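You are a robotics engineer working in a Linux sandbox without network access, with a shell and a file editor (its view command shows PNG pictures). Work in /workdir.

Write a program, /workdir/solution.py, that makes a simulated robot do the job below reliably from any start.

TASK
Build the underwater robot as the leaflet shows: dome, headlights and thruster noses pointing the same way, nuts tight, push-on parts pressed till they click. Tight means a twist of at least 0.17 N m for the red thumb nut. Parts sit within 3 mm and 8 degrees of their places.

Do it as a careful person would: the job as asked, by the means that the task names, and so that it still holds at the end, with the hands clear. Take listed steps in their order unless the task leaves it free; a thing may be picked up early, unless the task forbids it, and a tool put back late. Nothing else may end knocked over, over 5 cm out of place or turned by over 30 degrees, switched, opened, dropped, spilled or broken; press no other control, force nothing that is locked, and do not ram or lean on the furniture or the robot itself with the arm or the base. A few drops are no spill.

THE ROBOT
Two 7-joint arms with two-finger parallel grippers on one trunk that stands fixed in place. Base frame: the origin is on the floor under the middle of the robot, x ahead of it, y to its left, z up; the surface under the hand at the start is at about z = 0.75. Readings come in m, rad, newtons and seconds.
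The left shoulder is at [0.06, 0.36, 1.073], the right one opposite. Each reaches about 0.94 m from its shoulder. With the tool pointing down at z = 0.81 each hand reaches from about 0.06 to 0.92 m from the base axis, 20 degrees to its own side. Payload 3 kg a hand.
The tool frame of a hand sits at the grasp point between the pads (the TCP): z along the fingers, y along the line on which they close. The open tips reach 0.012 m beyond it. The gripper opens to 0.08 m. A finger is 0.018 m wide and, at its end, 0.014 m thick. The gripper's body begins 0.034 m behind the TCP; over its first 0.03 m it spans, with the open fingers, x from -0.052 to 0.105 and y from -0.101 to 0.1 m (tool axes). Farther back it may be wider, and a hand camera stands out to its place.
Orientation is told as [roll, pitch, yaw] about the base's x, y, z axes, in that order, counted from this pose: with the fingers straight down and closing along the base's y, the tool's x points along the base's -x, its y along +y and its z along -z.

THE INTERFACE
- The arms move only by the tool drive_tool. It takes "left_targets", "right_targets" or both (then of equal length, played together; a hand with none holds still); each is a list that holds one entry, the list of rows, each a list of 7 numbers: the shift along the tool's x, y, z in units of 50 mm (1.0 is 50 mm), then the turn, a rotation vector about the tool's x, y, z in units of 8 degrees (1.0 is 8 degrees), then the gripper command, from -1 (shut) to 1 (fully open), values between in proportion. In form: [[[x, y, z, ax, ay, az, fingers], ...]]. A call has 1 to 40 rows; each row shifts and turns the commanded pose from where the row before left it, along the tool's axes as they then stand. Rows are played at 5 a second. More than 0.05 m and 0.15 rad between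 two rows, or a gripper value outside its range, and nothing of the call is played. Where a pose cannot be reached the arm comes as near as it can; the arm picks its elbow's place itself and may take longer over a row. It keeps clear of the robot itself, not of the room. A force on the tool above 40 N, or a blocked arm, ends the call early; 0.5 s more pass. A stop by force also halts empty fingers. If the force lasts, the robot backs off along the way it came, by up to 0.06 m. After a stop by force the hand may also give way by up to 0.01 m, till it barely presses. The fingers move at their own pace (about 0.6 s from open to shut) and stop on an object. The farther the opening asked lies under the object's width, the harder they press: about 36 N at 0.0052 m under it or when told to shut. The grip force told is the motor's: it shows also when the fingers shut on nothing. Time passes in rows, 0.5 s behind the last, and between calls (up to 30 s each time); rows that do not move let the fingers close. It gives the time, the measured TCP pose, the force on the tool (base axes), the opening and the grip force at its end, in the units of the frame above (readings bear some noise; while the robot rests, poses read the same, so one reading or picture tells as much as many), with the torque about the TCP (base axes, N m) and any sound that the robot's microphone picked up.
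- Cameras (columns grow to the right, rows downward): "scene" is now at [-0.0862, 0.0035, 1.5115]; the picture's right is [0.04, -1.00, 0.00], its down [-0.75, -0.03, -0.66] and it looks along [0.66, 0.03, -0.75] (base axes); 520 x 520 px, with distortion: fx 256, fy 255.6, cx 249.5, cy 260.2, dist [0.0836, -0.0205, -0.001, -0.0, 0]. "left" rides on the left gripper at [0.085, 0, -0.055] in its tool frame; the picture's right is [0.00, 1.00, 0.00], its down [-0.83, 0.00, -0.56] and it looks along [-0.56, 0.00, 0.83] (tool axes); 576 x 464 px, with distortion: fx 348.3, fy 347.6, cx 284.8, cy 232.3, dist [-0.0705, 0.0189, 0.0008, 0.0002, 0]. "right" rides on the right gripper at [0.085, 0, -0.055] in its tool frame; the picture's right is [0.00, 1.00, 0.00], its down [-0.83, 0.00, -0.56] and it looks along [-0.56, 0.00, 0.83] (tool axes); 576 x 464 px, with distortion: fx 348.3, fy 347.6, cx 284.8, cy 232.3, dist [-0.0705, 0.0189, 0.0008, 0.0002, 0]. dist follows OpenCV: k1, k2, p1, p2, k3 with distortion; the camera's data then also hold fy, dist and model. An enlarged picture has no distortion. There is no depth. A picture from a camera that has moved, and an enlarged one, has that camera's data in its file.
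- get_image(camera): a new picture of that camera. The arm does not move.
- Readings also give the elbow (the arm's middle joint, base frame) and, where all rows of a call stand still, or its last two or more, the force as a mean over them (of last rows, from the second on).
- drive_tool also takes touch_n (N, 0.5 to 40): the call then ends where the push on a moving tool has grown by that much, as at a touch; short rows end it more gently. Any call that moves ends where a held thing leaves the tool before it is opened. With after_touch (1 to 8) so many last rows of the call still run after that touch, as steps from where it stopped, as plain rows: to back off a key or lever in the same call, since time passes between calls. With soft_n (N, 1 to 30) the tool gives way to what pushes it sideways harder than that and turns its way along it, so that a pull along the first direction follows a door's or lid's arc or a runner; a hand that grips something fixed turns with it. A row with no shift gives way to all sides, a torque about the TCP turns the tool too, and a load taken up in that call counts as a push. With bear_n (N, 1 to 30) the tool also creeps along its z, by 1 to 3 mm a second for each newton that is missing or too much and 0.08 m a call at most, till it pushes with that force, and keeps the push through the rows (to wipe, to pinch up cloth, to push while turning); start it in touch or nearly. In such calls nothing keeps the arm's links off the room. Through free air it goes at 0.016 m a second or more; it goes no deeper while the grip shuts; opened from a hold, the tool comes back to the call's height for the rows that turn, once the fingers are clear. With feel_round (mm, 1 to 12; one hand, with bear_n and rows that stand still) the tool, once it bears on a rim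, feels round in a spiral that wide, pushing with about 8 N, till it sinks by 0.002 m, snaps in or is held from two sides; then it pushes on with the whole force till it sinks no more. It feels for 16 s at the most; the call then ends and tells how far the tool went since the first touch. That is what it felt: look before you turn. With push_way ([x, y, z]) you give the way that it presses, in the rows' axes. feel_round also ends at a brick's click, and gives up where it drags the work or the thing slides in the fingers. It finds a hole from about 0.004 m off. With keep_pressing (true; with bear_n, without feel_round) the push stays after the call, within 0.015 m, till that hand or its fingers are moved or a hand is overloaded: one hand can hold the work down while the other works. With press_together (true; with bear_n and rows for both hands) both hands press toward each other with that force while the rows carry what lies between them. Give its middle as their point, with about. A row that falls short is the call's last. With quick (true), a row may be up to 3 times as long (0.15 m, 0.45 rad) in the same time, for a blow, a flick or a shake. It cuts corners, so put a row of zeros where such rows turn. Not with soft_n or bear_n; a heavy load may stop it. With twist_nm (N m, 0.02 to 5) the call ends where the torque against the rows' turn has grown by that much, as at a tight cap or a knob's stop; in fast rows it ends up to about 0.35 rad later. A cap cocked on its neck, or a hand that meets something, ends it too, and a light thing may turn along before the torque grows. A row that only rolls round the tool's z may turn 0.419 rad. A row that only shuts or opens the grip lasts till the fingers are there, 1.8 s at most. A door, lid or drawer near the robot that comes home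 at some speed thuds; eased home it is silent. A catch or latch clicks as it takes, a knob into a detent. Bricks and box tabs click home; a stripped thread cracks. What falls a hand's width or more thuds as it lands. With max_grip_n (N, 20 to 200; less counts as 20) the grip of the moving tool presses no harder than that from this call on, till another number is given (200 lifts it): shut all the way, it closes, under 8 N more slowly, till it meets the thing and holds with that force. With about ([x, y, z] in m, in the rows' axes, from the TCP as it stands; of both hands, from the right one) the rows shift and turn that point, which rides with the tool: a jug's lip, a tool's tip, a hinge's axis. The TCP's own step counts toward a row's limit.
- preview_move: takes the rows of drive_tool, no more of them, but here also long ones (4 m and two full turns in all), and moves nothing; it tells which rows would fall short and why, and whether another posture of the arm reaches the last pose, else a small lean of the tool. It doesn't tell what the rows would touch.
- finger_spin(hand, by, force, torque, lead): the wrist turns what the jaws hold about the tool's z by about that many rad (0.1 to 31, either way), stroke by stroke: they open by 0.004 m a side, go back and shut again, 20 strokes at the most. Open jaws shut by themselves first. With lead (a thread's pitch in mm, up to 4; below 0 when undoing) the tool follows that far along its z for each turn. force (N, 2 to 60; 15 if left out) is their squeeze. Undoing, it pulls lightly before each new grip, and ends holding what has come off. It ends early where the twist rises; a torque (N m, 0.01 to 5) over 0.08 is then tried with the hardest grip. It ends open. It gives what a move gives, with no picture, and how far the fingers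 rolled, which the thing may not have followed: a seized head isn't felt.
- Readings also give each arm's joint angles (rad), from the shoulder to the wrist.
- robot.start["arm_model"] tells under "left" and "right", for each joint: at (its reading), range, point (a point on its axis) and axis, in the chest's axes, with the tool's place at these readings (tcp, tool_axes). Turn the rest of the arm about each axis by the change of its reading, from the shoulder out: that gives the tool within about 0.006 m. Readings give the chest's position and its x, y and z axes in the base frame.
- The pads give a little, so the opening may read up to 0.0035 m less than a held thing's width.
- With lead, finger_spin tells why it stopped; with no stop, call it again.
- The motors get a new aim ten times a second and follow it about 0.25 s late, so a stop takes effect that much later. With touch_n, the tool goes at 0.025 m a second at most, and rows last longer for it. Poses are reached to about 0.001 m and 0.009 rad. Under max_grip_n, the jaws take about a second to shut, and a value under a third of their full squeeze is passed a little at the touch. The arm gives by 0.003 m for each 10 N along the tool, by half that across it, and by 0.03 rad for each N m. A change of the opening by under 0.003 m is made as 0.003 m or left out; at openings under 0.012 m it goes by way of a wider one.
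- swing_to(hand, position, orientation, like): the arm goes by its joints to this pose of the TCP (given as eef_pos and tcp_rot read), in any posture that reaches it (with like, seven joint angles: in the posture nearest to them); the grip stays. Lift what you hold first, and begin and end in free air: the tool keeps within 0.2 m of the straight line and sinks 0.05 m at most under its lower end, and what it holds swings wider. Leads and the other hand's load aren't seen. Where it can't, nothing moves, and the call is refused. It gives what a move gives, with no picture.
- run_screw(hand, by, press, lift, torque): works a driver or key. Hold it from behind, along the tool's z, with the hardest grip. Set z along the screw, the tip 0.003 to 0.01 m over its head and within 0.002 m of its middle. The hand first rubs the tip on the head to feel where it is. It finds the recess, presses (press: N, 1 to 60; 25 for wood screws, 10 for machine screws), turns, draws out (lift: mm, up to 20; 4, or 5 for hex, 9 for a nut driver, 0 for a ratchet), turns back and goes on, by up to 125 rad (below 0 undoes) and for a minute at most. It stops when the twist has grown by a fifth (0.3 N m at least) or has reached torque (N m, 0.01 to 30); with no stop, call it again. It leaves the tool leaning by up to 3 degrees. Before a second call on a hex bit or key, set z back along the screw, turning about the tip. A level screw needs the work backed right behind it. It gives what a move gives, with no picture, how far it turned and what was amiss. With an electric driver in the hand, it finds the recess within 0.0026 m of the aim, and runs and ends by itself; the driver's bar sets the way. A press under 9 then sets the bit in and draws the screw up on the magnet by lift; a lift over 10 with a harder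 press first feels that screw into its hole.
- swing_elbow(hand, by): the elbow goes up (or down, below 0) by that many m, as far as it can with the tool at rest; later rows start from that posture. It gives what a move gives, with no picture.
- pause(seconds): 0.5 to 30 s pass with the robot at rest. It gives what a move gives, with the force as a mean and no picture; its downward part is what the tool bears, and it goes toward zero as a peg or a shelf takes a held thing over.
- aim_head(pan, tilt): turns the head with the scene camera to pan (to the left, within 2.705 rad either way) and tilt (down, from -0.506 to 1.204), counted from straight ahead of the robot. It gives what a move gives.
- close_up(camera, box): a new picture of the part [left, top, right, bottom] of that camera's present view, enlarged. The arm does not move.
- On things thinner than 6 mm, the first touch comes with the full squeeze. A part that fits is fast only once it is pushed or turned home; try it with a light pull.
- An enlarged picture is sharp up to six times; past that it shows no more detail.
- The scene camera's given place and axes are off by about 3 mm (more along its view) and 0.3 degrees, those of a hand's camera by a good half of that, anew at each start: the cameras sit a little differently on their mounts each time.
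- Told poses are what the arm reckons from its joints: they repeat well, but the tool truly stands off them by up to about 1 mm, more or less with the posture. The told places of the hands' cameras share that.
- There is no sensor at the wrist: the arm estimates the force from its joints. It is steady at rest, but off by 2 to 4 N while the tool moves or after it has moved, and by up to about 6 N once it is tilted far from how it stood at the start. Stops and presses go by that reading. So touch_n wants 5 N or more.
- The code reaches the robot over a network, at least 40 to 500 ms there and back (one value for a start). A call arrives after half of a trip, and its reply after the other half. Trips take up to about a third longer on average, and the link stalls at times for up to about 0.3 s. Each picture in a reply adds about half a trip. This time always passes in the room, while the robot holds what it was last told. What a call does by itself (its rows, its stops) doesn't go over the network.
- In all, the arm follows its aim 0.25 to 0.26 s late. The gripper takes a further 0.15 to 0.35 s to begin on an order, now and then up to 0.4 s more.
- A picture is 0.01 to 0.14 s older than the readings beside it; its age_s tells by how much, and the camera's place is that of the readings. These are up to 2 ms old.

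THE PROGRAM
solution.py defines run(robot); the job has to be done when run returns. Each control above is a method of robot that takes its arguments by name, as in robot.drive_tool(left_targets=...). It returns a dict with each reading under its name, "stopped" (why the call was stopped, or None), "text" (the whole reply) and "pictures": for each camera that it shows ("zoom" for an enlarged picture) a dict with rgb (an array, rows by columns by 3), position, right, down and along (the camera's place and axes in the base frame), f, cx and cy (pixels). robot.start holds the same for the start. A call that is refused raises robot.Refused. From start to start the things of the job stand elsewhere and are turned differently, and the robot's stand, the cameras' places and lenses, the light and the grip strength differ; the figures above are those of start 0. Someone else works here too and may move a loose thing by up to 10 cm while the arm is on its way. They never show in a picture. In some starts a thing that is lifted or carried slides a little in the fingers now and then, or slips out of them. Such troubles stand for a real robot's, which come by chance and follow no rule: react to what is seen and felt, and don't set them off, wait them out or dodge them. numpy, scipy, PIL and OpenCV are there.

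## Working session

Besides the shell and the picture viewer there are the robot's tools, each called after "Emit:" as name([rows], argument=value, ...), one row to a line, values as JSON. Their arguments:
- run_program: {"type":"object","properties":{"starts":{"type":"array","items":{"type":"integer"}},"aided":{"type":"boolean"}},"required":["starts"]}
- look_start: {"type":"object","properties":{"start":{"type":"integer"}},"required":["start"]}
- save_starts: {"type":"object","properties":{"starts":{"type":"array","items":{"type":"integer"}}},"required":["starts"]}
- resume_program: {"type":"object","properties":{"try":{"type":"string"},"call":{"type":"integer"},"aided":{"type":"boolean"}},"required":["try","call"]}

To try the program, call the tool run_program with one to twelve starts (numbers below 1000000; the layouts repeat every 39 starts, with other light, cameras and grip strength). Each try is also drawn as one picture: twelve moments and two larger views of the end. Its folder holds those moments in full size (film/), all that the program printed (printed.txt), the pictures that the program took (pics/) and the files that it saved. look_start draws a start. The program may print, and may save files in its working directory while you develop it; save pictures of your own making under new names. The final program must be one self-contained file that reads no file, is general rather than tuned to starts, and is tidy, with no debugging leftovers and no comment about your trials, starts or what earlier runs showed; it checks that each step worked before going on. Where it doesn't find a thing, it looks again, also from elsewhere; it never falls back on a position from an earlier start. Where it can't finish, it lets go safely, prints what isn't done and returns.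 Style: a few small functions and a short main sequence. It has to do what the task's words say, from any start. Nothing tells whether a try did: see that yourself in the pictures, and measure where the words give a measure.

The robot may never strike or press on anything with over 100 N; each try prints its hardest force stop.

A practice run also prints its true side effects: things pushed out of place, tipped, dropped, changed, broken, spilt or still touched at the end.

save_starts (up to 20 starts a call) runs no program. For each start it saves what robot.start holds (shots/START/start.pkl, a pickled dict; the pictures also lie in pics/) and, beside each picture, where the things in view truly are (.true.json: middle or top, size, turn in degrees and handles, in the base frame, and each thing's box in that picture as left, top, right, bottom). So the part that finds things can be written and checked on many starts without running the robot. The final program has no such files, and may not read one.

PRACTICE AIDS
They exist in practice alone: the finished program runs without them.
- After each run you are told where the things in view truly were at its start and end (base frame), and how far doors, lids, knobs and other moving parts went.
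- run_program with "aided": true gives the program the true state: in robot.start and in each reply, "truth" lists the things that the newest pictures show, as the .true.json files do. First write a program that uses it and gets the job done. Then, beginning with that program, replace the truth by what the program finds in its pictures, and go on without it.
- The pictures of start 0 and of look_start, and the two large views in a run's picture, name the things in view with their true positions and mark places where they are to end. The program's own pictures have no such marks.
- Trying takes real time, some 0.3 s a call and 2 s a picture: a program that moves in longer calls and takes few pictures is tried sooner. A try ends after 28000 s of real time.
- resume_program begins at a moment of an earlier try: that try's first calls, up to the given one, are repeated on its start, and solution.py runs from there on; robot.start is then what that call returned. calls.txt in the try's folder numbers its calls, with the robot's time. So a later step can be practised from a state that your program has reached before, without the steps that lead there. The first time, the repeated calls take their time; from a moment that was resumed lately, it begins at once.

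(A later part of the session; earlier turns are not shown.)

```bash
cd /workdir; grep -h -B1 -A2 'finger_spin' runs/022_start{4,14,15,40,41}/log.txt | grep finger_spin | cut -c1-520; grep -n 'NUT =' -A4 src/1_shapes.py /tmp/src_v3/1_shapes.py; grep -n 'def screw_tight' -A16 /tmp/src_v3/6_steps.py; grep -n '^DECK' -A12 src/1_shapes.py
```

```text
#510 1199s    . finger_spin {'hand': 'right', 'by': 31, 'torque': 0.25, 'lead': 1.0} [668.50 84.90 851.70] [-0.80 0.23 -70.19] gap 37.80 F [1.20 -2.20 -0.70] q [0.73 0.93 -0.15 1.23 0.15 1.01 1.78]  fingers rolled: 17.977 | strokes: 7
#512 1262s    . finger_spin {'hand': 'right', 'by': 31, 'torque': 0.25, 'lead': 1.0} [669.20 84.30 848.30] [-0.23 -0.40 -70.76] gap 37.80 F [0.20 -2.20 -0.60] q [0.75 0.93 -0.17 1.23 0.16 1.00 1.79]  fingers rolled: 15.708 | strokes: 6
#514 1299s    . finger_spin {'hand': 'right', 'by': 31, 'torque': 0.25, 'lead': 1.0} [669.70 84.00 848.80] [-0.23 0.00 82.28] gap 37.20 F [0.30 -2.00 -2.70] q [0.43 0.94 0.28 1.24 -0.28 1.00 -0.68] STOP t the wrist rose to the torque asked for fingers rolled: 4.102 | strokes: 4
#532 1391s    . finger_spin {'hand': 'right', 'by': 31, 'torque': 0.25, 'lead': 1.0} [569.10 84.70 851.30] [0.40 -0.40 -81.42] gap 36.30 F [2.10 -1.30 0.40] q [0.89 0.67 -0.19 1.70 0.15 0.79 2.05]  fingers rolled: 19.199 | strokes: 7
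#534 1455s    . finger_spin {'hand': 'right', 'by': 31, 'torque': 0.25, 'lead': 1.0} [569.80 84.30 848.80] [0.63 0.52 -82.39] gap 36.30 F [2.00 -1.30 -0.30] q [0.89 0.67 -0.19 1.71 0.17 0.76 2.05]  fingers rolled: 15.708 | strokes: 6
#536 1482s    . finger_spin {'hand': 'right', 'by': 31, 'torque': 0.25, 'lead': 1.0} [570.40 84.50 848.60] [-0.40 0.11 -27.27] gap 36.30 F [0.40 -0.50 1.70] q [0.74 0.67 -0.03 1.69 0.02 0.79 1.18] STOP t the wrist rose to the torque asked for fingers rolled: 2.356 | strokes: 3
#450 1102s    . finger_spin {'hand': 'right', 'by': 31, 'torque': 0.25, 'lead': 1.0} [669.50 88.10 851.60] [-0.17 0.92 -67.49] gap 36.30 F [-0.50 1.70 -1.40] q [0.73 0.93 -0.14 1.23 0.15 1.00 1.74]  fingers rolled: 17.977 | strokes: 7
#452 1166s    . finger_spin {'hand': 'right', 'by': 31, 'torque': 0.25, 'lead': 1.0} [669.50 88.00 851.20] [-0.40 0.17 -67.90] gap 36.30 F [-0.50 1.20 -1.40] q [0.74 0.93 -0.16 1.22 0.15 1.01 1.75]  fingers rolled: 15.708 | strokes: 6
#454 1212s    . finger_spin {'hand': 'right', 'by': 31, 'torque': 0.25, 'lead': 1.0} [669.40 87.90 850.70] [0.00 -0.80 42.91] gap 37.10 F [-0.30 1.20 -0.20] q [0.52 0.92 0.17 1.25 -0.16 0.97 -0.04] STOP t the wrist rose to the torque asked for fingers rolled: 5.009 | strokes: 5
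#472 1306s    . finger_spin {'hand': 'right', 'by': 31, 'torque': 0.25, 'lead': 1.0} [568.50 84.50 853.00] [-0.40 0.11 -87.66] gap 37.80 F [-0.90 1.30 -0.60] q [1.01 0.69 -0.34 1.69 0.30 0.82 2.07]  fingers rolled: 19.373 | strokes: 7
#474 1377s    . finger_spin {'hand': 'right', 'by': 31, 'torque': 0.25, 'lead': 1.0} [566.70 86.40 854.20] [-0.11 -0.23 -87.49] gap 56.90 F [-3.00 2.10 1.90] q [1.01 0.69 -0.34 1.69 0.29 0.81 2.08]  fingers rolled: 15.708 | strokes: 6
#476 1416s    . finger_spin {'hand': 'right', 'by': 31, 'torque': 0.25, 'lead': 1.0} [567.00 85.10 852.50] [-0.11 0.29 27.67] gap 36.70 F [-0.80 -0.20 -0.20] q [0.64 0.66 0.10 1.70 -0.08 0.79 0.29] STOP t the wrist rose to the torque asked for fingers rolled: 4.119 | strokes: 4
#504 1216s    . finger_spin {'hand': 'left', 'by': 31, 'torque': 0.25, 'lead': 1.0} [719.90 27.70 851.80] [0.40 0.00 130.81] gap 37.30 F [0.90 -1.60 -1.60] q [0.03 0.97 0.63 1.32 -0.59 1.04 -3.25]  fingers rolled: 17.628 | strokes: 7
#506 1279s    . finger_spin {'hand': 'left', 'by': 31, 'torque': 0.25, 'lead': 1.0} [722.00 26.80 850.00] [-0.52 -0.40 120.38] gap 36.30 F [0.40 -2.00 -1.30] q [0.02 0.99 0.66 1.30 -0.64 1.05 -3.41]  fingers rolled: 15.882 | strokes: 6
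#508 1350s    . finger_spin {'hand': 'left', 'by': 31, 'torque': 0.25, 'lead': 1.0} [725.80 24.50 849.80] [-0.23 0.17 104.68] gap 36.30 F [0.00 -0.90 -2.50] q [-0.11 1.13 0.92 1.26 -0.90 1.16 -3.60]  fingers rolled: 11.659 | strokes: 8
#510 1390s    . finger_spin {'hand': 'left', 'by': 31, 'torque': 0.25, 'lead': 1.0} [728.20 23.20 848.30] [-0.29 0.11 -114.19] gap 56.40 F [1.40 -2.40 -3.00] q [0.13 0.97 0.49 1.26 -0.47 1.03 -1.31] STOP t the wrist rose to the torque asked for fingers rolled: 1.518 | strokes: 4
#561 1577s    . finger_spin {'hand': 'right', 'by': 31, 'torque': 0.25, 'lead': 1.0} [722.90 11.10 861.10] [-0.17 0.52 -78.50] gap 37.30 F [-0.70 0.70 0.30] q [0.65 0.93 -0.22 1.20 0.22 1.03 1.78]  fingers rolled: 18.326 | strokes: 7
#563 1640s    . finger_spin {'hand': 'right', 'by': 31, 'torque': 0.25, 'lead': 1.0} [724.00 10.00 859.40] [0.11 0.80 -79.18] gap 36.30 F [-0.80 2.10 -1.70] q [0.64 0.93 -0.20 1.21 0.20 1.02 1.79]  fingers rolled: 15.708 | strokes: 6
#565 1708s    . finger_spin {'hand': 'right', 'by': 31, 'torque': 0.25, 'lead': 1.0} [724.20 12.90 857.80] [0.69 0.11 -88.87] gap 37.00 F [0.20 0.70 1.20] q [0.68 0.94 -0.24 1.20 0.23 1.01 1.96]  fingers rolled: 9.425 | strokes: 8
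#567 1772s    . finger_spin {'hand': 'right', 'by': 31, 'torque': 0.25, 'lead': 1.0} [723.80 14.80 857.50] [0.00 -0.06 31.40] gap 37.30 F [1.10 1.20 1.50] q [0.43 0.94 0.12 1.18 -0.11 1.03 0.02]  fingers rolled: 7.33 | strokes: 7
#569 1843s    . finger_spin {'hand': 'right', 'by': 31, 'torque': 0.25, 'lead': 1.0} [727.40 11.00 855.50] [-0.23 0.29 -46.58] gap 36.60 F [-1.90 3.40 1.80] q [0.57 0.95 -0.10 1.16 0.10 1.03 1.28]  fingers rolled: 10.786 | strokes: 8
#571 1883s    . finger_spin {'hand': 'right', 'by': 31, 'torque': 0.25, 'lead': 1.0} [725.30 11.20 854.50] [0.00 0.29 -2.64] gap 38.30 F [0.70 2.30 2.30] q [0.49 0.94 0.03 1.18 -0.02 1.03 0.56] STOP t the wrist rose to the torque asked for fingers rolled: 5.445 | strokes: 4
#573 1956s    . finger_spin {'hand': 'right', 'by': 31, 'torque': 0.25, 'lead': 1.0} [726.00 12.00 854.40] [-0.29 -0.86 -83.42] gap 37.00 F [0.60 1.20 0.40] q [0.65 0.96 -0.22 1.16 0.19 1.05 1.88]  fingers rolled: 17.104 | strokes: 6
#575 2027s    . finger_spin {'hand': 'right', 'by': 31, 'torque': 0.25, 'lead': 1.0} [725.00 12.00 850.10] [-0.11 0.29 -84.40] gap 38.00 F [0.00 2.60 -0.30] q [0.65 0.96 -0.21 1.18 0.21 1.02 1.89]  fingers rolled: 15.708 | strokes: 6
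#338 754s    . finger_spin {'hand': 'right', 'by': 31, 'torque': 0.25, 'lead': 1.0} [670.20 87.20 851.40] [0.00 -0.40 -72.08] gap 37.20 F [-0.80 0.80 2.10] q [0.75 0.93 -0.17 1.22 0.15 1.00 1.82]  fingers rolled: 17.977 | strokes: 7
#340 816s    . finger_spin {'hand': 'right', 'by': 31, 'torque': 0.25, 'lead': 1.0} [669.70 87.70 850.10] [0.00 -0.29 -72.77] gap 36.30 F [-1.60 -0.20 2.00] q [0.76 0.93 -0.18 1.22 0.16 1.00 1.83]  fingers rolled: 15.708 | strokes: 6
#342 858s    . finger_spin {'hand': 'right', 'by': 31, 'torque': 0.25, 'lead': 1.0} [669.80 87.50 872.40] [0.00 0.11 108.17] gap 80.00 F [-2.60 -0.80 2.40] q [0.39 0.93 0.36 1.22 -0.34 1.06 -1.10] STOP n the tool changed by as much as was asked fingers rolled: 3.142 | strokes: 2
#344 863s    . finger_spin {'hand': 'right', 'by': 31, 'torque': 0.25, 'lead': 1.0} [669.80 87.30 872.50] [0.00 0.11 108.06] gap 0.00 F [-2.80 -0.50 2.00] q [0.39 0.93 0.36 1.22 -0.34 1.05 -1.10] STOP e shut, and hold nothing fingers rolled: 0.0 | strokes: 0
#346 868s    . finger_spin {'hand': 'right', 'by': 31, 'torque': 0.25, 'lead': 1.0} [670.20 90.00 848.90] [0.00 0.11 108.06] gap 0.00 F [-1.10 0.30 1.10] q [0.40 0.97 0.36 1.20 -0.34 1.03 -1.10] STOP e shut, and hold nothing fingers rolled: 0.0 | strokes: 0
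#348 872s    . finger_spin {'hand': 'right', 'by': 31, 'torque': 0.25, 'lead': 1.0} [670.70 90.10 847.80] [-0.11 -0.17 108.12] gap 0.00 F [-1.70 0.60 0.70] q [0.40 0.97 0.36 1.20 -0.34 1.02 -1.10] STOP e shut, and hold nothing fingers rolled: 0.0 | strokes: 0
#350 877s    . finger_spin {'hand': 'right', 'by': 31, 'torque': 0.25, 'lead': 1.0} [669.60 89.70 849.30] [0.00 0.29 108.12] gap 0.00 F [-0.40 0.00 1.20] q [0.40 0.97 0.35 1.20 -0.35 1.03 -1.09] STOP e shut, and hold nothing fingers rolled: 0.0 | strokes: 0
#352 882s    . finger_spin {'hand': 'right', 'by': 31, 'torque': 0.25, 'lead': 1.0} [670.90 89.70 848.40] [-0.11 -0.23 108.06] gap 0.00 F [-1.10 0.40 1.70] q [0.40 0.97 0.36 1.20 -0.34 1.02 -1.10] STOP e shut, and hold nothing fingers rolled: 0.0 | strokes: 0
#384 1007s    . finger_spin {'hand': 'right', 'by': 31, 'torque': 0.25, 'lead': 1.0} [691.30 67.00 852.80] [-0.17 -0.40 -71.39] gap 36.20 F [-1.00 -1.30 -0.10] q [0.70 0.96 -0.17 1.17 0.15 1.03 1.77]  fingers rolled: 17.977 | strokes: 7
#386 1078s    . finger_spin {'hand': 'right', 'by': 31, 'torque': 0.25, 'lead': 1.0} [691.00 68.00 861.00] [0.23 -0.69 108.00] gap 79.70 F [1.90 2.80 -2.30] q [0.36 0.97 0.36 1.17 -0.33 1.06 -1.15] STOP n the tool changed by as much as was asked fingers rolled: 12.566 | strokes: 5
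#388 1083s    . finger_spin {'hand': 'right', 'by': 31, 'torque': 0.25, 'lead': 1.0} [689.70 66.40 850.30] [-0.17 0.40 108.52] gap 0.00 F [0.50 -0.60 0.30] q [0.37 0.97 0.35 1.19 -0.34 1.03 -1.14] STOP e shut, and hold nothing fingers rolled: 0.0 | strokes: 0
#390 1088s    . finger_spin {'hand': 'right', 'by': 31, 'torque': 0.25, 'lead': 1.0} [690.80 68.50 849.30] [0.23 -0.17 108.40] gap 0.50 F [1.00 -0.80 -0.20] q [0.37 0.99 0.35 1.17 -0.34 1.04 -1.15] STOP e shut, and hold nothing fingers rolled: 0.0 | strokes: 0
#392 1093s    . finger_spin {'hand': 'right', 'by': 31, 'torque': 0.25, 'lead': 1.0} [689.60 68.30 849.30] [-0.29 -0.11 108.52] gap 0.00 F [1.00 -0.90 -0.40] q [0.37 0.98 0.35 1.19 -0.34 1.03 -1.14] STOP e shut, and hold nothing fingers rolled: 0.0 | strokes: 0
#394 1099s    . finger_spin {'hand': 'right', 'by': 31, 'torque': 0.25, 'lead': 1.0} [689.80 68.50 849.70] [0.11 0.17 108.40] gap 0.00 F [0.50 -0.70 -0.40] q [0.37 0.98 0.35 1.17 -0.34 1.04 -1.15] STOP e shut, and hold nothing fingers rolled: 0.0 | strokes: 0
#396 1104s    . finger_spin {'hand': 'right', 'by': 31, 'torque': 0.25, 'lead': 1.0} [690.60 69.20 849.30] [0.11 0.17 108.40] gap 0.00 F [1.20 -1.10 -0.70] q [0.37 0.99 0.35 1.16 -0.34 1.05 -1.15] STOP e shut, and hold nothing fingers rolled: 0.0 | strokes: 0
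#398 1108s    . finger_spin {'hand': 'right', 'by': 31, 'torque': 0.25, 'lead': 1.0} [689.60 67.80 849.20] [0.00 -0.29 108.40] gap 0.20 F [1.30 -0.20 -0.20] q [0.37 0.98 0.35 1.18 -0.34 1.03 -1.15] STOP e shut, and hold nothing fingers rolled: 0.0 | strokes: 0
src/1_shapes.py:294:NUT = Kind("thumb nut", 2, RED, 0, nut_solids(), across([12], 24), across([10, 7.5], 24))
src/1_shapes.py-295-PROPELLER = Kind("propeller", 2, ORANGE, 3, propeller_solids(), across([14.5], 12))
src/1_shapes.py-296-HEADLIGHT = Kind("headlight", 2, DARK, 1, headlight_solids(), [((-1.5, 0, 24), 22, 0), ((1.5, 0, 25), 27, 90)],
src/1_shapes.py-297-                 across([7], 14, 18))
src/1_shapes.py-298-WEIGHT = Kind("ballast weight", 2, GREY, 0, weight_solids(), across([19], 24), across([14, 9], 24))
--
/tmp/src_v3/1_shapes.py:294:NUT = Kind("thumb nut", 2, RED, 0, nut_solids(), across([10.5], 24), across([7.5], 24))
/tmp/src_v3/1_shapes.py-295-PROPELLER = Kind("propeller", 2, ORANGE, 3, propeller_solids(), across([14.5], 12))
/tmp/src_v3/1_shapes.py-296-HEADLIGHT = Kind("headlight", 2, DARK, 1, headlight_solids(), [((-1.5, 0, 24), 22, 0), ((1.5, 0, 25), 27, 90)],
/tmp/src_v3/1_shapes.py-297-                 across([7], 14, 18))
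/tmp/src_v3/1_shapes.py-298-WEIGHT = Kind("ballast weight", 2, GREY, 0, weight_solids(), across([19], 24), across([14, 9], 24))
205:def screw_tight(arm, thing, place):
206-    """Spins the nut down its stud, setting the open hand true again after each run of strokes."""
207-    height = thing.T[2, 3] - place[2, 3]
208-    thing.attach(None)
209-    for _ in range(8):
210-        reply = arm.call("finger_spin", hand=arm.side, by=31, torque=NUT_TORQUE, lead=PITCH / MM)
211-        height = max(0, height - abs(reply["fingers rolled"]) / (2 * np.pi) * PITCH)
212-        NOTE('spun', height / MM, arm.T[2, 3] / MM)
213-        if "twist" in (arm.stopped or "") and height < 2.5 * MM:
214-            return
215-        arm.opening = 36 * MM
216-        arm.move(flat(*place[:2, 3], place[2, 3] + height + 17.5 * MM, yaw_of(arm.T @ DOWN)) @ DOWN, touch_n=10)
217-    raise Trouble("a thumb nut does not get tight")
218-
219-
220-def sits_right(bench, thing, view):
221-    refit_frame(bench, view)
283:DECK = Kind("deck", 1, GREY, 1, deck_solids(), [((0, 0, 18), 14, 0), ((0, 0, 21), 70, 90)])
284-HULL = Kind("pressure hull", 1, BLUE, 1, hull_solids(),
285-            [((x, 0, 30.3), 47, 0, 0, -15, 15, -25, 25, -33, 33, -36, 36) for x in (-14, 0, 24, -25)],
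286-            [((0, 0, 30.3), 47, 0, -63, 63, -100, 100)])
287-GUARD = Kind("propeller guard", 2, BLUE, 6, guard_solids(), across([22], 46), across([14, 7], 46))
288-FLOAT = Kind("float", 4, YELLOW, 4, float_solids(), across([23], 46, 46), across([16, 9], 46, 46))
289-THRUSTER = Kind("thruster", 2, BLUE, 1, thruster_solids(), [((0, 0, 44), 26, 90), ((0, 0, 28), 36, 0)],
290-                [((0, y, 31), 26, 90) for y in (-13, 13)] + across([7], 16, 22) + [((0, 0, 31), 36, 0, -20, 20)])
291-BATTERY = Kind("battery pack", 1, GREEN, 2, battery_solids(), across([25], 28, 42), across([17, 9], 28, 42))
292-BEACON = Kind("beacon", 1, RED, 0, [prism(DARK, circle(9), 0, 35), lathe(RED, [(8.75, 35)] + dome(8.75, 39.6, 10.9))],
293-              across([23], 18), across([32], 18))
294-NUT = Kind("thumb nut", 2, RED, 0, nut_solids(), across([12], 24), across([10, 7.5], 24))
295-PROPELLER = Kind("propeller", 2, ORANGE, 3, propeller_solids(), across([14.5], 12))
```

```bash
cd /workdir; ls runs/022_start40 runs/022_start40/film | head -40; sed -n '338,343p' runs/022_start40/calls.txt | cut -c1-600; sed -n '472,477p' runs/022_start14/calls.txt | cut -c1-600; grep -n 'def nut_solids' -A8 src/1_shapes.py;  grep -n 'def deck_solids' -A16 src/1_shapes.py; grep -h 'finger_spin' runs/022_start{42,45,46}/log.txt | cut -c1-20,85-330
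```

```text
runs/022_start40:
calls.txt
film
film.png
log.txt
pics
printed.txt
solution.py
states.pkl

runs/022_start40/film:
00_0s.png
01_32s.png
02_99s.png
03_149s.png
04_191s.png
05_242s.png
06_337s.png
07_418s.png
08_519s.png
09_669s.png
10_1021s.png
11_1164s.png
338 753.9 s finger_spin
339 754.8 s drive_tool
340 816.2 s finger_spin
341 817.0 s drive_tool
342 858.3 s finger_spin
343 859.4 s drive_tool
472 1306.3 s finger_spin
473 1307.2 s drive_tool
474 1376.7 s finger_spin
475 1377.9 s drive_tool
476 1416.3 s finger_spin
477 1417.5 s drive_tool
235:def nut_solids():
236-    return [prism(RED, circle(12.1), 4.6, 14.9), prism(RED, circle(7), 0, 4.6),
237-            prism(SHINY, circle(3.3), 14, 15, edges="top"), underside(SHINY, circle(3.3))]
238-
239-
240-def float_solids():
241-    return [prism(YELLOW, rect(46, 46, 5), 0, 32), underside(DARK, rect(12.5, 12.5))]
242-
243-
186:def deck_solids():
187-    solids = [*plate(GREY, 220, 136, 0, 4), prism(DARK, circle(3.9), 4, 15, (-80, 0)),
188-              loft(DARK, [(rect(70, 14, 2), 4), (rect(70, 14, 2), 32), (rect(67, 11, 2), 34)], edges="none")]
189-    for s in (1, -1):
190-        solids += [prism(DARK, circle(19.45), 4, 9.5, (22, s * 45)),
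191-                   prism(SHINY, circle(3.9), 3, 4.1, (-28, s * 50), edges="top")]
192-        solids += [prism(DARK, rect(11.8, 11.8), 4, 14.8, (x, s * 44)) for x in (-80, 80)]
193-    return solids
194-
195-
196-def hull_solids():
197-    half = np.array([[19.1, 6.2], [26.1, 15.4], [26.1, 43.7], [14, 56.7]])
198-    flange = np.vstack([half, half[::-1] * [-1, 1]])
199-    solids = [prism(BLUE, circle(23.6), -45, 58.1, (0, 30.3), "x"), lathe(DARK, dome(22.6, 58.1, 22.3), (0, 30.3), "x")]
200-    for x in (-47.6, 47.6):
201-        solids += [prism(SHINY, flange, x - 5.05, x + 5.05, (0, 0), "x"), prism(SHINY, rect(10.1, 38), 0, 6.2, (x, 0))]
202-    return solids
#317 701s    . finge[690.80 68.30 850.40] [-0.17 0.80 -71.10] gap 36.30 F [-1.50 0.80 1.50] q [0.70 0.95 -0.16 1.18 0.17 1.02 1.76]  fingers rolled: 17.977 | strokes: 7
#319 764s    . finge[689.90 68.00 849.30] [0.11 0.52 -71.51] gap 36.30 F [-1.40 0.90 0.70] q [0.71 0.95 -0.17 1.19 0.17 1.01 1.76]  fingers rolled: 15.708 | strokes: 6
#321 808s    . finge[688.80 68.10 848.80] [0.06 0.40 149.89] gap 37.20 F [-1.70 1.40 0.70] q [0.30 1.00 0.46 1.18 -0.45 1.05 -1.82] STOP t the wrist rose to the torque asked for fingers rolled: 4.102 | strokes: 5
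#339 899s    . finge[589.40 67.60 851.10] [-0.11 1.78 -90.53] gap 37.40 F [-3.10 0.50 1.70] q [0.93 0.69 -0.28 1.69 0.29 0.79 2.08]  fingers rolled: 19.373 | strokes: 7
#341 961s    . finge[589.30 67.80 849.60] [0.40 0.80 -80.62] gap 36.30 F [-3.30 0.90 1.80] q [0.86 0.68 -0.21 1.69 0.20 0.78 1.97]  fingers rolled: 15.533 | strokes: 6
#343 986s    . finge[589.50 67.30 849.30] [-0.40 -0.11 -20.23] gap 36.30 F [-1.00 1.00 1.70] q [0.69 0.68 -0.01 1.67 0.00 0.80 1.03] STOP t the wrist rose to the torque asked for fingers rolled: 2.356 | strokes: 3
#600 1514s    . fing [691.60 69.90 852.30] [0.92 0.63 -73.40] gap 36.40 F [-0.60 0.20 -1.70] q [0.71 0.95 -0.17 1.20 0.17 0.99 1.80]  stops so far: 1, the hardest at 40 N | fingers rolled: 17.977 | strokes: 7
#602 1579s    . fing [692.60 68.60 849.00] [0.11 0.29 -74.20] gap 36.20 F [1.50 0.70 -1.10] q [0.71 0.96 -0.18 1.17 0.18 1.02 1.81]  stops so far: 1, the hardest at 40 N | fingers rolled: 15.708 | strokes: 6
#604 1625s    . fing [692.60 69.10 847.40] [0.17 0.29 90.93] gap 37.10 F [1.20 -0.10 -0.50] q [0.41 0.99 0.29 1.15 -0.29 1.05 -0.87] STOP t the wrist rose to the torque asked for stops so far: 1, the hardest at 40 N | fingers rolled: 4.102 | strokes: 5
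#622 1718s    . fing [592.10 74.40 852.30] [0.11 -0.29 -82.79] gap 36.20 F [1.30 -0.50 0.40] q [0.86 0.70 -0.20 1.64 0.17 0.82 2.03]  stops so far: 1, the hardest at 40 N | fingers rolled: 19.199 | strokes: 7
#624 1783s    . fing [592.60 73.80 851.00] [-0.06 0.11 -82.91] gap 36.20 F [0.50 -0.90 1.10] q [0.85 0.70 -0.20 1.64 0.18 0.81 2.03]  stops so far: 1, the hardest at 40 N | fingers rolled: 15.708 | strokes: 6
#626 1845s    . fing [591.90 73.60 848.90] [-0.29 0.40 24.98] gap 36.40 F [0.70 -1.60 2.30] q [0.57 0.70 0.14 1.64 -0.13 0.82 0.32]  stops so far: 1, the hardest at 40 N | fingers rolled: 7.33 | strokes: 7
#628 1921s    . fing [592.30 73.70 849.30] [0.00 0.00 80.50] gap 37.10 F [0.10 0.80 0.10] q [0.55 0.70 0.16 1.65 -0.14 0.81 -0.64] STOP t the wrist rose to the torque asked for stops so far: 1, the hardest at 40 N | fingers rolled: 5.149 | strokes: 10
#1683 4905s    . fin} [689.80 67.70 851.20] [-0.52 -0.11 -70.36] gap 37.20 F [-0.80 0.50 -0.60] q [0.71 0.96 -0.17 1.17 0.16 1.03 1.75]  fingers rolled: 17.977 | strokes: 7
#1685 4969s    . fin} [689.70 67.50 849.40] [-0.23 0.11 -70.87] gap 36.10 F [0.20 1.60 -1.70] q [0.71 0.95 -0.17 1.18 0.17 1.02 1.76]  fingers rolled: 15.708 | strokes: 6
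#1687 5013s    . fin} [689.80 66.80 848.60] [0.00 0.11 100.38] gap 37.00 F [1.10 1.20 -0.70] q [0.38 0.98 0.32 1.18 -0.31 1.03 -1.02] STOP t the wrist rose to the torque asked for fingers rolled: 4.084 | strokes: 5
#1722 5144s    . fin [588.90 67.20 853.90] [-0.29 0.57 109.09] gap 36.10 F [1.20 -1.00 1.10] q [-0.26 0.66 0.80 1.98 -0.68 0.77 -3.44]  fingers rolled: 19.024 | strokes: 7
#1724 5207s    . fin [588.90 67.20 851.40] [-0.34 -0.11 108.52] gap 36.10 F [0.80 -1.00 0.80] q [-0.29 0.69 0.84 1.97 -0.73 0.81 -3.42]  fingers rolled: 15.708 | strokes: 6
#1726 5277s    . fin [589.00 67.30 851.40] [0.00 0.17 50.42] gap 36.50 F [2.10 0.00 -0.40] q [0.58 0.48 -0.08 2.01 0.07 0.65 1.34] STOP t the wrist rose to the torque asked for fingers rolled: 7.819 | strokes: 8
```

```bash
cd /workdir; cat dev/ed.py; grep -n 'class Thing' -A48 src/2_vision.py src/1_shapes.py | cut -d- -f3- | cut -c1-150; grep -n 'def turned' -A6 src/*.py
```

```text
def sub(f,a,b,n=1):
    s=open(f).read(); assert s.count(a)>=1,(f,a); open(f,'w').write(s.replace(a,b) if n==0 else s.replace(a,b,n))
def between(f,a,b,new):
    s=open(f).read(); i=s.index(a); j=s.index(b,i) if b else len(s); open(f,'w').write(s[:i]+new+s[j:])
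S1,S2,S3,S4,S5,S6=['/workdir/src/'+x for x in '1_shapes.py 2_vision.py 3_arm.py 4_plan.py 5_bench.py 6_steps.py'.split()]
src/1_shapes.py:302:class Thing:
    """One part.  It stands at T; when fitted or held, it rides at `seat` on its `base`.

    A lost part has to be looked for; T then tells where it was last seen, if it ever was.
    """

    def __init__(self, kind, seat=None, base=None):
        self.kind, self.model, self.seat, self.base, self.lost = kind, kind.model, seat, base, seat is None

    @property
    def T(self):
        return self.seat if self.base is None else self.base.T @ self.seat

    @T.setter
    def T(self, T):
        self.seat = T if self.base is None else inv(self.base.T) @ T

    def attach(self, base):
        T, self.base = self.T, base
        self.T = T

    def forget(self):
        self.attach(None)
        self.lost = True

    @property
    def middle(self):
        return apply(self.T, self.model.centre)

    @property
    def cloud(self):
        return apply(self.T, self.model.cloud)

    @property
    def fallen(self):
        return self.base is None and bool(lean_of(self.T) > 0.17 or self.T[2, 3] > TABLE + 4 * MM)


src/1_shapes.py:70:def turned(T, sides):
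src/1_shapes.py-71-    """The poses that look like T to a part with so many sides."""
src/1_shapes.py-72-    return [T @ flat(yaw=2 * np.pi * k / (sides or 24)) for k in range(sides or 24)]
src/1_shapes.py-73-
src/1_shapes.py-74-
src/1_shapes.py-75-# ---------------------------------------------------------------- solid models (drawn in mm)
src/1_shapes.py-76-
```

```bash
cd /workdir; cat src/2_vision.py
```

```text
# ---------------------------------------------------------------- seeing

class View:
    """A hand camera's picture with the camera's pose T; paint is the table's tint, if that is known."""

    def __init__(self, picture, mount, tool, gap, paint=None):
        axes = np.c_[picture["right"], picture["down"], picture["along"]]
        self.told = pose(picture["position"], turn_of(axes))
        self.T, self.tool, self.gap, self.fingers = self.told @ mount, tool, gap, fingers(round(gap / MM))
        self.focal = np.array([picture["f"], picture.get("fy", picture["f"])])
        self.centre = np.array([picture["cx"], picture["cy"]])
        self.lens = np.array(picture.get("dist", np.zeros(5)), float)
        self.image = cv2.GaussianBlur(picture["rgb"].astype(np.float32), (0, 0), 0.8)
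        self.size = np.array(self.image.shape[1::-1])
        self.paint = self.table_tint() if paint is None else paint

    @property
    def eye(self):
        return self.T[:3, 3]

    def pixels(self, points):
        P = apply(inv(self.T), points)
        u = np.clip(P[..., :2] / np.maximum(P[..., 2:], MM), -1.3, 1.3)
        r2, p = (u * u).sum(-1, keepdims=True), self.lens[[3, 2]]
        u = u * (1 + self.lens[0] * r2 + self.lens[1] * r2 ** 2 + 2 * (u @ p)[..., None]) + p * r2
        return self.centre + self.focal * u

    def ground(self, pixels, z=TABLE):
        """Where the rays through these pixels come down to the height z."""
        u = cv2.undistortPoints(((pixels - self.centre) / self.focal).reshape(-1, 1, 2), np.eye(3), self.lens)[:, 0]
        rays = np.c_[u, np.ones(len(u))] @ self.T[:3, :3].T
        return self.eye + rays * (z - self.eye[2]) / np.minimum(rays[:, 2:], -0.01)

    def grid(self, step):
        return np.mgrid[:self.size[1]:step, :self.size[0]:step][::-1].transpose(1, 2, 0)

    def sample(self, image, pixels, mode=cv2.INTER_LINEAR):
        return cv2.remap(image, pixels.astype(np.float32), None, mode)

    def shows(self, points, others=()):
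        """Which points are in the picture and hidden neither by the fingers nor by other things."""
        q = self.pixels(points)
        seen = (q > 3).all(1) & (q < self.size - 4).all(1)
        for model, T in [(self.fingers, self.tool)] + [(thing.model, thing.T) for thing in others]:
            seen[seen] = ~model.hides(apply(inv(T), self.eye), apply(inv(T), points[seen]))
        return seen

    def blank(self, image, solids, T, border):
        """Marks the pixels of these solids as UNKNOWN."""
        for _, rings, _ in solids:
            hull = cv2.convexHull(self.pixels(apply(T, rings.reshape(-1, 3))).round().astype(np.int32))
            cv2.fillConvexPoly(image, hull, UNKNOWN)
            cv2.polylines(image, [hull], True, UNKNOWN, border)

    def tints(self):
        """Per pixel the logarithms of red/green, blue/green and brightness."""
        log = np.log(self.image + 6)
        return np.dstack([log[..., 0] - log[..., 1], log[..., 2] - log[..., 1], log.max(-1)])

    def table_tint(self):
        grid = np.array(list(product(np.arange(0.56, 0.9, 0.01), np.arange(-0.45, 0.55, 0.01), [TABLE])))
        table = self.sample(self.tints(), self.pixels(grid[self.shows(grid)])[None])[0]
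        for _ in range(2):
            table = table[norm((table - np.median(table, 0)) * [1, 1, 0.2], axis=1).argsort()[:len(table) * 3 // 4]]
        return np.median(table, 0)

    @cached_property
    def colours(self):
        red, blue, light = (self.tints() - self.paint).transpose(2, 0, 1)
        tests = [(BLUE, (blue > 0.33) & (red < -0.2)), (GREEN, (red < -0.33) & (blue < 0.05)),
                 (RED, (red > 0.33) & (blue > -0.1)), (ORANGE, red > 0.27), (YELLOW, blue < -0.45),
                 (DARK, light < -0.62), (GREY, blue - red > 0.095)]
        colours = np.select([test for _, test in tests], [colour for colour, _ in tests], BARE).astype(np.uint8)
        self.blank(colours, self.fingers.solids, self.tool, 5)
        return colours


def edge_offsets(view, points, tangents, reach):
    """Looks across each model edge, up to `reach` to both sides, for the edge in the picture.

    Returns how far off each point is (m), in which direction, and how clear the edge is (0 to 1).
    """
    q = view.pixels(points)
    along = unit(view.pixels(points + 0.1 * MM * tangents) - q)
    across = along[:, ::-1] * [1, -1]
    P = apply(inv(view.T), points)
    scale = P[:, 2] / view.focal[0]
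    width = max(2.0, reach / np.median(scale))
    steps = np.arange(-2 * np.ceil(width) - 2, 2 * np.ceil(width) + 3) / 2
    lines = q[:, None] + across[:, None] * steps[:, None]
    profile = np.sqrt(sum(view.sample(view.image, lines + k * along[:, None]) for k in (-1.5, 0, 1.5)) / 3 + 10)
    slope = norm(profile[:, 2:] - profile[:, :-2], axis=-1)
    before, here, after, steps = slope[:, :-2], slope[:, 1:-1], slope[:, 2:], steps[2:-2]
    peaks = np.where((here >= before) & (here > after), here, 0)
    best = np.arange(len(q)), (np.sqrt(peaks) * np.exp(-0.8 * (steps / width) ** 2)).argmax(1)
    shift = (before - after)[best] / np.minimum((before - 2 * here + after)[best], -1e-6)
    normals = np.c_[across, -(across * P[:, :2]).sum(1) / P[:, 2]] @ view.T[:3, :3].T
    return -(steps[best[1]] + np.clip(shift, -1, 1) / 4) * scale, normals, np.clip(peaks[best] / 0.25, 0, 1) ** 2


def solve(jacobian, misses, weights, softness, now, doubt):
    """One robust least-squares step for parameters that are `now` off their prior, known to `doubt`."""
    step = np.zeros(len(now))
    for _ in range(5):
        w = weights / (1 + ((misses + jacobian @ step) / softness) ** 2) ** 2 / (0.8 * MM) ** 2
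        step = -np.linalg.solve(jacobian.T * w @ jacobian + np.diag(doubt ** -2.0),
                                jacobian.T @ (w * misses) + now / doubt ** 2)
    return step


def motion_rows(frame, points, normals):
    """How the points move along their normals with a small shift and turn of this frame."""
    normals = normals @ frame[:3, :3]
    return np.c_[normals, np.cross(apply(inv(frame), points), normals)]


STANDING = np.array([20 * MM, 20 * MM, 1e-6, 1e-6, 1e-6, 0.3])
TUMBLED = np.array([8 * MM, 8 * MM, 8 * MM, 0.3, 0.3, 0.3])
VIEW_SLACK = 0.5 * MM
REACHES = np.array([4, 3, 2, 1.5, 1, 0.7, 0.5]) * MM


def fit_edges(views, model, T, others=(), doubt=STANDING, axes=None, reaches=REACHES):
    """Moves a model from T, as far as `doubt` allows in `axes`, till its edges lie on the pictures'.

    Of several views each may be a little off, as the arm's readings are.
    Returns the pose, and for each edge point how far the pictures confirm it (0 to 1).
    """
    axes = pose(apply(T, model.centre)) if axes is None else axes
    doubt = np.r_[doubt, np.full(3 * len(views), VIEW_SLACK if len(views) > 1 else 1e-6)]
    local, x, shown = inv(axes) @ T, np.zeros(len(doubt)), {}
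    pixel = norm(apply(T, model.centre) - views[0].eye) / views[0].focal[0]
    for k, reach in enumerate(reaches):
        moved, found = axes @ pose(x[:3], x[3:6]), []
        for view, offset, own in zip(views, x[6:].reshape(-1, 3), np.eye(len(views))):
            seen = pose(offset) @ moved @ local
            if k % 3 == 0:
                i = model.outline(apply(inv(seen), view.eye))
                shown[view] = i[view.shows(apply(seen, model.points[i]), others)]
            if len(i := shown[view]) >= 20:
                points = apply(seen, model.points[i])
                misses, normals, clear = edge_offsets(view, points, model.tangents[i] @ seen[:3, :3].T, reach)
                rows = motion_rows(pose(moved[:3, 3], turn_of(axes)), points, normals)
                found.append((np.c_[rows, np.kron(own, normals)], misses, clear))
        if not found:
            return T, np.zeros(1)
        rows, misses, clear = map(np.concatenate, zip(*found))
        x += solve(rows, misses, clear, max(0.5 * reach, 0.7 * pixel), x, doubt)
    return axes @ pose(x[:3], x[3:6]) @ local, clear * (abs(misses) < 0.2 * MM + pixel)


def fit_mount(views):
    """The error of a hand camera's told pose, from where the hand's own pads show in its pictures."""
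    x, doubt = np.zeros(6), np.array([1.2 * MM, 1.2 * MM, 2 * MM, 0.003, 0.003, 0.003])
    for reach in np.r_[6 * MM, 5 * MM, REACHES]:
        found = []
        for view in views:
            view.T = view.told @ pose(x[:3], x[3:])
            points, tangents = pad_edges(view.gap)
            points = apply(view.tool, points)
            misses, normals, clear = edge_offsets(view, points, tangents @ view.tool[:3, :3].T, reach)
            found.append((-motion_rows(view.T, points, normals), misses, clear))
        rows, misses, clear = map(np.concatenate, zip(*found))
        x += solve(rows, misses, 4 * clear, 0.5 * reach, x, doubt)
    NOTE('mount', x / MM, np.mean(clear * (abs(misses) < 0.3 * MM)))
    if np.mean(clear * (abs(misses) < 0.3 * MM)) < 0.6:
        raise Trouble("the finger pads do not show well")
    return pose(x[:3], x[3:])


def agreement():
    """Reward for seeing a colour (column) where a model has a colour (row)."""
    table = 2 * np.eye(11) - 1
    for a, b in [(DARK, GREY), (BLUE, DARK), (GREEN, DARK), (RED, ORANGE), (RED, DARK)]:
        table[a, b] = table[b, a] = -0.2
    table[SHINY] = table[:, UNKNOWN] = 0
    table[ROTOR] = np.isin(range(11), (ORANGE, RED))
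    return table


AGREEMENT = agreement()


def match_colours(view, colours, kind, T, anchors=None, least=0.7):
    """Scores (up to 1) a part at T against the colours, or shifted so that it covers each anchor.

    The score drops when under `least` of the part shows.  Returns the best score and its pose.
    """
    model, n = kind.model, 40 if kind.model.radius > 0.1 else 22
    eye, middle = apply(inv(T), view.eye), apply(T, model.centre)
    u = unit(np.cross(model.centre - eye, [0.6, 0.8, 0]))
    grid = np.linspace(-1.2, 1.2, n) * model.radius
    spots = (model.centre + grid[:, None, None] * u + grid[:, None] * unit(np.cross(model.centre - eye, u))).reshape(-1, 3)
    first, solids = model.cast(eye, spots - eye)
    labels = model.colours[solids]
    if kind is WEIGHT and T[2, 2] < 0.5:  # of polished metal, only what faces up looks grey
        heights = (eye + (spots - eye) * np.minimum(first, 2)[:, None] - model.centre) @ T[2, :3]
        labels = np.where(heights > 6 * MM, GREY, SHINY)
    used = cv2.dilate((solids >= 0).reshape(n, n).astype(np.uint8), np.ones((5, 5))).ravel() > 0
    solids, labels, q = solids[used], labels[used], view.pixels(apply(T, spots[used]))
    rewards = AGREEMENT[labels]
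    rewards[solids < 0] = 0.3 * (np.arange(11) == BARE) - 1.0 * (np.arange(11) == kind.colour)
    rewards /= np.sqrt(np.bincount(solids + 1)[solids + 1])[:, None]
    main = q[labels == kind.colour] if (labels == kind.colour).any() else q
    shifts = np.zeros((1, 2)) if anchors is None else anchors - main.mean(0)
    seen = view.sample(colours, q + shifts[:, None], cv2.INTER_NEAREST)
    full = rewards.max(1)
    scores = rewards[np.arange(len(q)), seen].sum(1) / np.maximum((seen != UNKNOWN) @ full, least * full.sum())
    best = scores.argmax()
    return scores[best], pose(view.ground(view.pixels(middle) + shifts[best], middle[2])[0] - middle) @ T


def match_all(views, maps, kind, T, least=0.7):
    return np.mean([match_colours(view, colours, kind, T, least=least)[0] for view, colours in zip(views, maps)])


def search(view, colours, kind, near):
    """Likely poses of an upright part of this kind at places that pass the test `near`."""
    size, centre, found = kind.model.radius, kind.model.centre, []
    mask = cv2.morphologyEx((colours == kind.colour).astype(np.uint8), cv2.MORPH_OPEN, np.ones((3, 3)))
    count, blobs, stats, middles = cv2.connectedComponentsWithStats(cv2.dilate(mask, np.ones((5, 5))))
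    yaws = np.arange(0, 2 * np.pi / kind.sides, 0.13 if size > 0.1 else 0.26) if kind.sides else [0]
    for blob in range(1, count):
        at = view.ground(middles[blob], TABLE + centre[2])[0]
        span = size * view.focal[0] / norm(at - view.eye)
        if not near(at) or stats[blob, cv2.CC_STAT_AREA] < 0.3 * span ** 2:
            continue
        step = int(np.clip(span / 7, 1, 6))
        x, y, w, h = stats[blob, :4]
        filled = cv2.dilate((blobs[y:y + h, x:x + w] == blob).astype(np.uint8), np.ones((int(span) // 2 + 1,) * 2))
        anchors = np.argwhere(filled[::step, ::step])[:, ::-1] * step + [x, y]
        anchors = anchors[norm(anchors - middles[blob], axis=1).argsort()[:900 if max(w, h) > 2 * span else 150]]
        tries = [match_colours(view, colours, kind, flat(*at, yaw) @ pose(-centre), anchors) for yaw in yaws]
        found += sorted(tries, key=lambda t: -t[0])[:3]
    return [T for score, T in sorted(found, key=lambda t: -t[0])[:6] if score > 0.25]


def colours_without(view, things):
    colours = view.colours.copy()
    for thing in things:
        view.blank(colours, thing.model.solids, thing.T, 3)
    return colours


Fit = namedtuple("Fit", "score edges T")


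def measure(views, kind, T, others, least=0.7):
    """Fits a part that rests at about T: how well it matches in all, the share of its edges that show, its pose."""
    maps, reaches = [colours_without(view, others) for view in views], np.r_[kind.model.radius / 12, REACHES]
    fits, doubt = [], STANDING * [1, 1, 1, 1, 1, 1 if kind.sides or T[2, 2] < 0.99 else 1e-6]
    for turn in (0, 20, 40) if kind is GUARD else (0,):
        fitted, edges = fit_edges(views, kind.model, T @ flat(yaw=np.radians(turn)), others, doubt, reaches=reaches)
        match = match_all(views, maps, kind, fitted, least)
        fitted = min(turned(fitted, kind.sides or 1), key=lambda alike: norm(turn_of(inv(T) @ alike)))
        fits.append(Fit(0.7 * match + 0.3 * edges.mean(), edges.mean(), fitted))
    return max(fits, key=lambda fit: fit.score)


def detect(views, kind, others):
    """The pose of the best-fitting upright part of this kind that is none of the others, or None."""
    fits = [Fit(0.55, 0, None)]
    for view in views:
        def near(at):
            distances = [norm(other.eye - at) for other in views if other.shows(at[None])[0]]
            return norm(view.eye - at) < min(distances, default=0) + 0.03 and 0.5 < at[0] < 1 and abs(at[1]) < 0.6

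        fits += [measure([view], kind, T, others) for T in search(view, colours_without(view, others), kind, near)]
    return max(fits, key=lambda fit: fit.score).T


def table_outline(views):
    """The outline of the bare table top that the views show, as the equations of its sides."""
    bare = sum(view.sample(view.colours, view.pixels(CELLS), cv2.INTER_NEAREST) == BARE for view in views) > 0
    _, blobs, stats, _ = cv2.connectedComponentsWithStats(cv2.erode(bare.astype(np.uint8), np.ones((5, 5))))
    return ConvexHull(CELLS[blobs == 1 + stats[1:, cv2.CC_STAT_AREA].argmax(), :2]).equations


def inland(points, outline):
    """How far inside the table's outline the points lie."""
    return -(points[:, :2] @ outline[:, :2].T + outline[:, 2]).max(1)


# ---------------------------------------------------------------- parts that lie anyhow

def strays(view, colour, things):
    """Marks the pixels of this colour that none of the things accounts for."""
    mask = (view.colours == colour).astype(np.uint8)
    for thing in things:
        alike = [solid for solid in thing.model.solids
                 if colour == DARK or solid[0] != DARK and AGREEMENT[solid[0], colour] > -1]
        view.blank(mask, alike, thing.T, 4)
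    return mask


def likely_spots(views, kind, others, outline, near, doubt):
    """Points about `doubt` from `near` where stray patches of a kind's colour meet, the likeliest first."""
    spots, votes = np.vstack([CELLS + [0, 0, z] for z in np.arange(0.008, 0.13, 0.008)]), []
    for view in views:
        ground = view.ground(view.grid(1))
        in_front = (inland(ground, outline) > -0.01) & (ground[:, 0] < 0.93)
        mask = strays(view, kind.colour, others) * in_front.reshape(view.size[::-1])
        blur = 0.4 * kind.model.radius * view.focal[0] / norm(near - view.eye)
        votes.append(view.sample(cv2.GaussianBlur(mask.astype(np.float32), (0, 0), blur), view.pixels(spots)))
    votes = (0.3 * sum(votes) + np.sort(votes, 0)[-2]) / (1 + (norm((spots - near)[..., :2], axis=2) / doubt) ** 2 + 2 * (spots[..., 2] - TABLE))
    for _ in range(3):
        spot = spots.reshape(-1, 3)[votes.argmax()]
        NOTE('spot', spot / MM, votes.max())
        if votes.max() < 0.02:
            return
        yield spot
        votes[norm((spots - spot)[..., :2], axis=2) < 0.04] = 0


def colours_at(view, kind, others, height):
    """The view's colours without what may hide a part at this height, or be taken for it."""
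    pixels = view.grid(4) + 1.5
    seen = view.shows(view.ground(pixels, height), others).reshape(pixels.shape[:2]).astype(np.uint8)
    seen = cv2.resize(seen, view.size.tolist(), interpolation=cv2.INTER_NEAREST)
    return view.colours * seen * ((view.colours != kind.colour) | strays(view, kind.colour, others))


def attitudes(kind):
    """Turns about a part's middle that cover all the ways in which it can lie."""
    step, sector = np.pi / (24 if kind is DECK else 8), 2 * np.pi / (kind.sides or 99)
    for lean in np.array({DECK: [0, 1], WEIGHT: [0, 3, 4]}.get(kind, range(9))) * step:
        spins = np.linspace(0, sector, int(np.ceil(sector / step * np.sin(lean) - 1e-6)) or 1, endpoint=False)
        for spin, yaw in product(spins, np.arange(0, (2 * np.pi if np.sin(lean) > 0.01 else sector) - 0.01, step)):
            yield flat(yaw=yaw) @ pose(turn=(lean, 0, 0)) @ flat(yaw=spin) @ pose(-kind.model.centre)


def line_up(views, maps, kind, T):
    """Shifts a part from T to where its colours match best in all the views together."""
    middle, rows, ends = apply(T, kind.model.centre), [], []
    window = np.mgrid[-7:8, -7:8].reshape(2, -1).T / 7 * (10 * MM + kind.model.radius / 3)
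    for view, colours in zip(views, maps):
        anchors = view.pixels(middle) + window * view.focal / norm(middle - view.eye)
        ray = unit(apply(match_colours(view, colours, kind, T, anchors)[1], kind.model.centre) - view.eye)
        rows.append(np.eye(3) - np.outer(ray, ray))
        ends.append(rows[-1] @ view.eye)
    T = pose(np.linalg.solve(sum(rows), sum(ends)) - middle) @ T
    return match_all(views, maps, kind, T), T


def identify(views, kind, spot, others):
    """The pose of a part that lies anyhow near the spot, or None if it is not there."""
    maps, fits = [colours_at(view, kind, others, spot[2]) for view in views], []
    guesses = sorted((line_up(views, maps, kind, pose(spot) @ turn) for turn in attitudes(kind)), key=lambda t: -t[0])
    for _, T in guesses[:40]:
        T, edges = fit_edges(views, kind.model, T, others, TUMBLED, reaches=np.r_[kind.model.radius / 8, 5 * MM, REACHES])
        fits.append((match_all(views, maps, kind, T), (2 * edges - 1).sum(), edges.mean(), T))
    most = max(max(fit[1] for fit in fits), 1)
    match, _, edges, T = max(fits, key=lambda fit: fit[0] + fit[1] / most)
    NOTE('identified', kind.name, T[:3, 3] / MM, 'lean', np.degrees(lean_of(T)), 'match', match, 'edges', edges)
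    if edges < 0.6 or match < 0.4:
        return None
    height = apply(T, kind.model.cloud)[:, 2].min() - TABLE
    T = flat(z=-height) @ T if height < 4 * MM else T
    return T if Thing(kind, T).fallen else flat(*T[:2, 3], TABLE, yaw_of(T))
```

```bash
cd /workdir; grep -h 'verify' runs/022_start*/log.txt | cut -d' ' -f4- | python3 -c "
import sys,re,collections,numpy as np
d=collections.defaultdict(list)
for l in sys.stdin:
    n=l.split('[')[0].strip(); v=[float(x) for x in re.findall(r'-?\d+\.\d+',l)]; d[n].append(v)
np.set_printoptions(precision=1,suppress=True,linewidth=200)
for n,v in d.items():
    v=np.array(v); print(n,len(v),'dist',np.sort(np.linalg.norm(v[:,:3],axis=1))[-5:],'z',np.sort(v[:,2])[[0,1,-2,-1]],'ang',np.sort(np.linalg.norm(v[:,3:6],axis=1))[-3:],'share',np.sort(v[:,6])[:4]*100)
"; grep -h 'verify thumb' runs/022_start*/log.txt
```

```text
ballast weight 16 dist [1.2 1.2 1.3 1.3 1.8] z [0.2 0.5 1.  1.2] ang [0.6 0.6 0.9] share [82. 82. 84. 85.]
battery pack 8 dist [1.6 1.7 2.1 2.6 3.2] z [0.8 1.2 2.1 2.7] ang [0.5 0.7 0.9] share [75. 76. 79. 81.]
headlight 16 dist [1.3 1.3 1.4 1.4 1.6] z [-0.   0.3  1.   1.1] ang [1.2 1.3 1.3] share [83. 85. 85. 86.]
thruster 16 dist [1.3 1.3 1.5 1.6 1.6] z [-0.2 -0.1  1.5  1.5] ang [0.9 0.9 1.3] share [92. 93. 93. 94.]
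pressure hull 8 dist [1.  1.  1.1 1.2 1.7] z [-0.3  0.3  1.   1.2] ang [0.3 0.5 0.7] share [85. 91. 92. 93.]
deck 8 dist [0.1 0.1 0.1 0.1 0.1] z [-0.  -0.   0.   0.1] ang [0.2 0.3 0.3] share [83. 84. 85. 86.]
thumb nut 10 dist [1.3 1.5 1.5 1.7 1.8] z [-0.1 -0.1  0.8  0.8] ang [0.6 0.6 0.6] share [87. 92. 93. 93.]
propeller 10 dist [1.6 1.6 1.7 1.7 1.8] z [1.  1.  1.6 1.7] ang [0.5 0.6 0.7] share [68. 68. 71. 71.]
beacon 5 dist [1.3 1.6 1.8 1.8 2. ] z [-1.4 -1.4 -1.2 -0.9] ang [0.6 0.6 0.7] share [98. 99. 99. 99.]
propeller guard 10 dist [0.6 0.7 0.7 0.7 0.7] z [-0.6 -0.6 -0.2 -0.2] ang [1.1 1.2 3. ] share [91. 93. 93. 94.]
float 20 dist [1.5 1.6 2.  2.6 2.8] z [-1.4 -1.1 -0.3  0.3] ang [0.7 1.  1. ] share [96. 97. 97. 97.]
#459 1216s verify thumb nut [-0.11 -0.98 -0.10] [0.37 -0.38 -0.02] 0.95
#481 1421s verify thumb nut [-0.49 0.67 0.17] [0.19 0.10 0.01] 0.93
#519 1304s verify thumb nut [-0.95 0.88 0.29] [0.19 -0.20 0.04] 0.95
#541 1487s verify thumb nut [-0.85 -1.52 0.08] [0.39 0.23 0.03] 0.93
#326 813s verify thumb nut [-0.63 0.66 0.35] [0.52 -0.23 -0.02] 0.95
#348 991s verify thumb nut [0.10 1.76 -0.07] [-0.50 -0.35 -0.04] 0.87
#609 1630s verify thumb nut [-0.91 0.58 0.48] [-0.04 -0.17 0.04] 0.97
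#633 1926s verify thumb nut [-0.34 1.25 0.78] [0.16 -0.08 -0.08] 0.93
#1692 5018s verify thumb nut [-0.88 -0.38 0.77] [0.18 -0.08 -0.04] 0.97
#1731 5283s verify thumb nut [-1.45 0.29 0.19] [0.44 -0.36 0.01] 0.92
```

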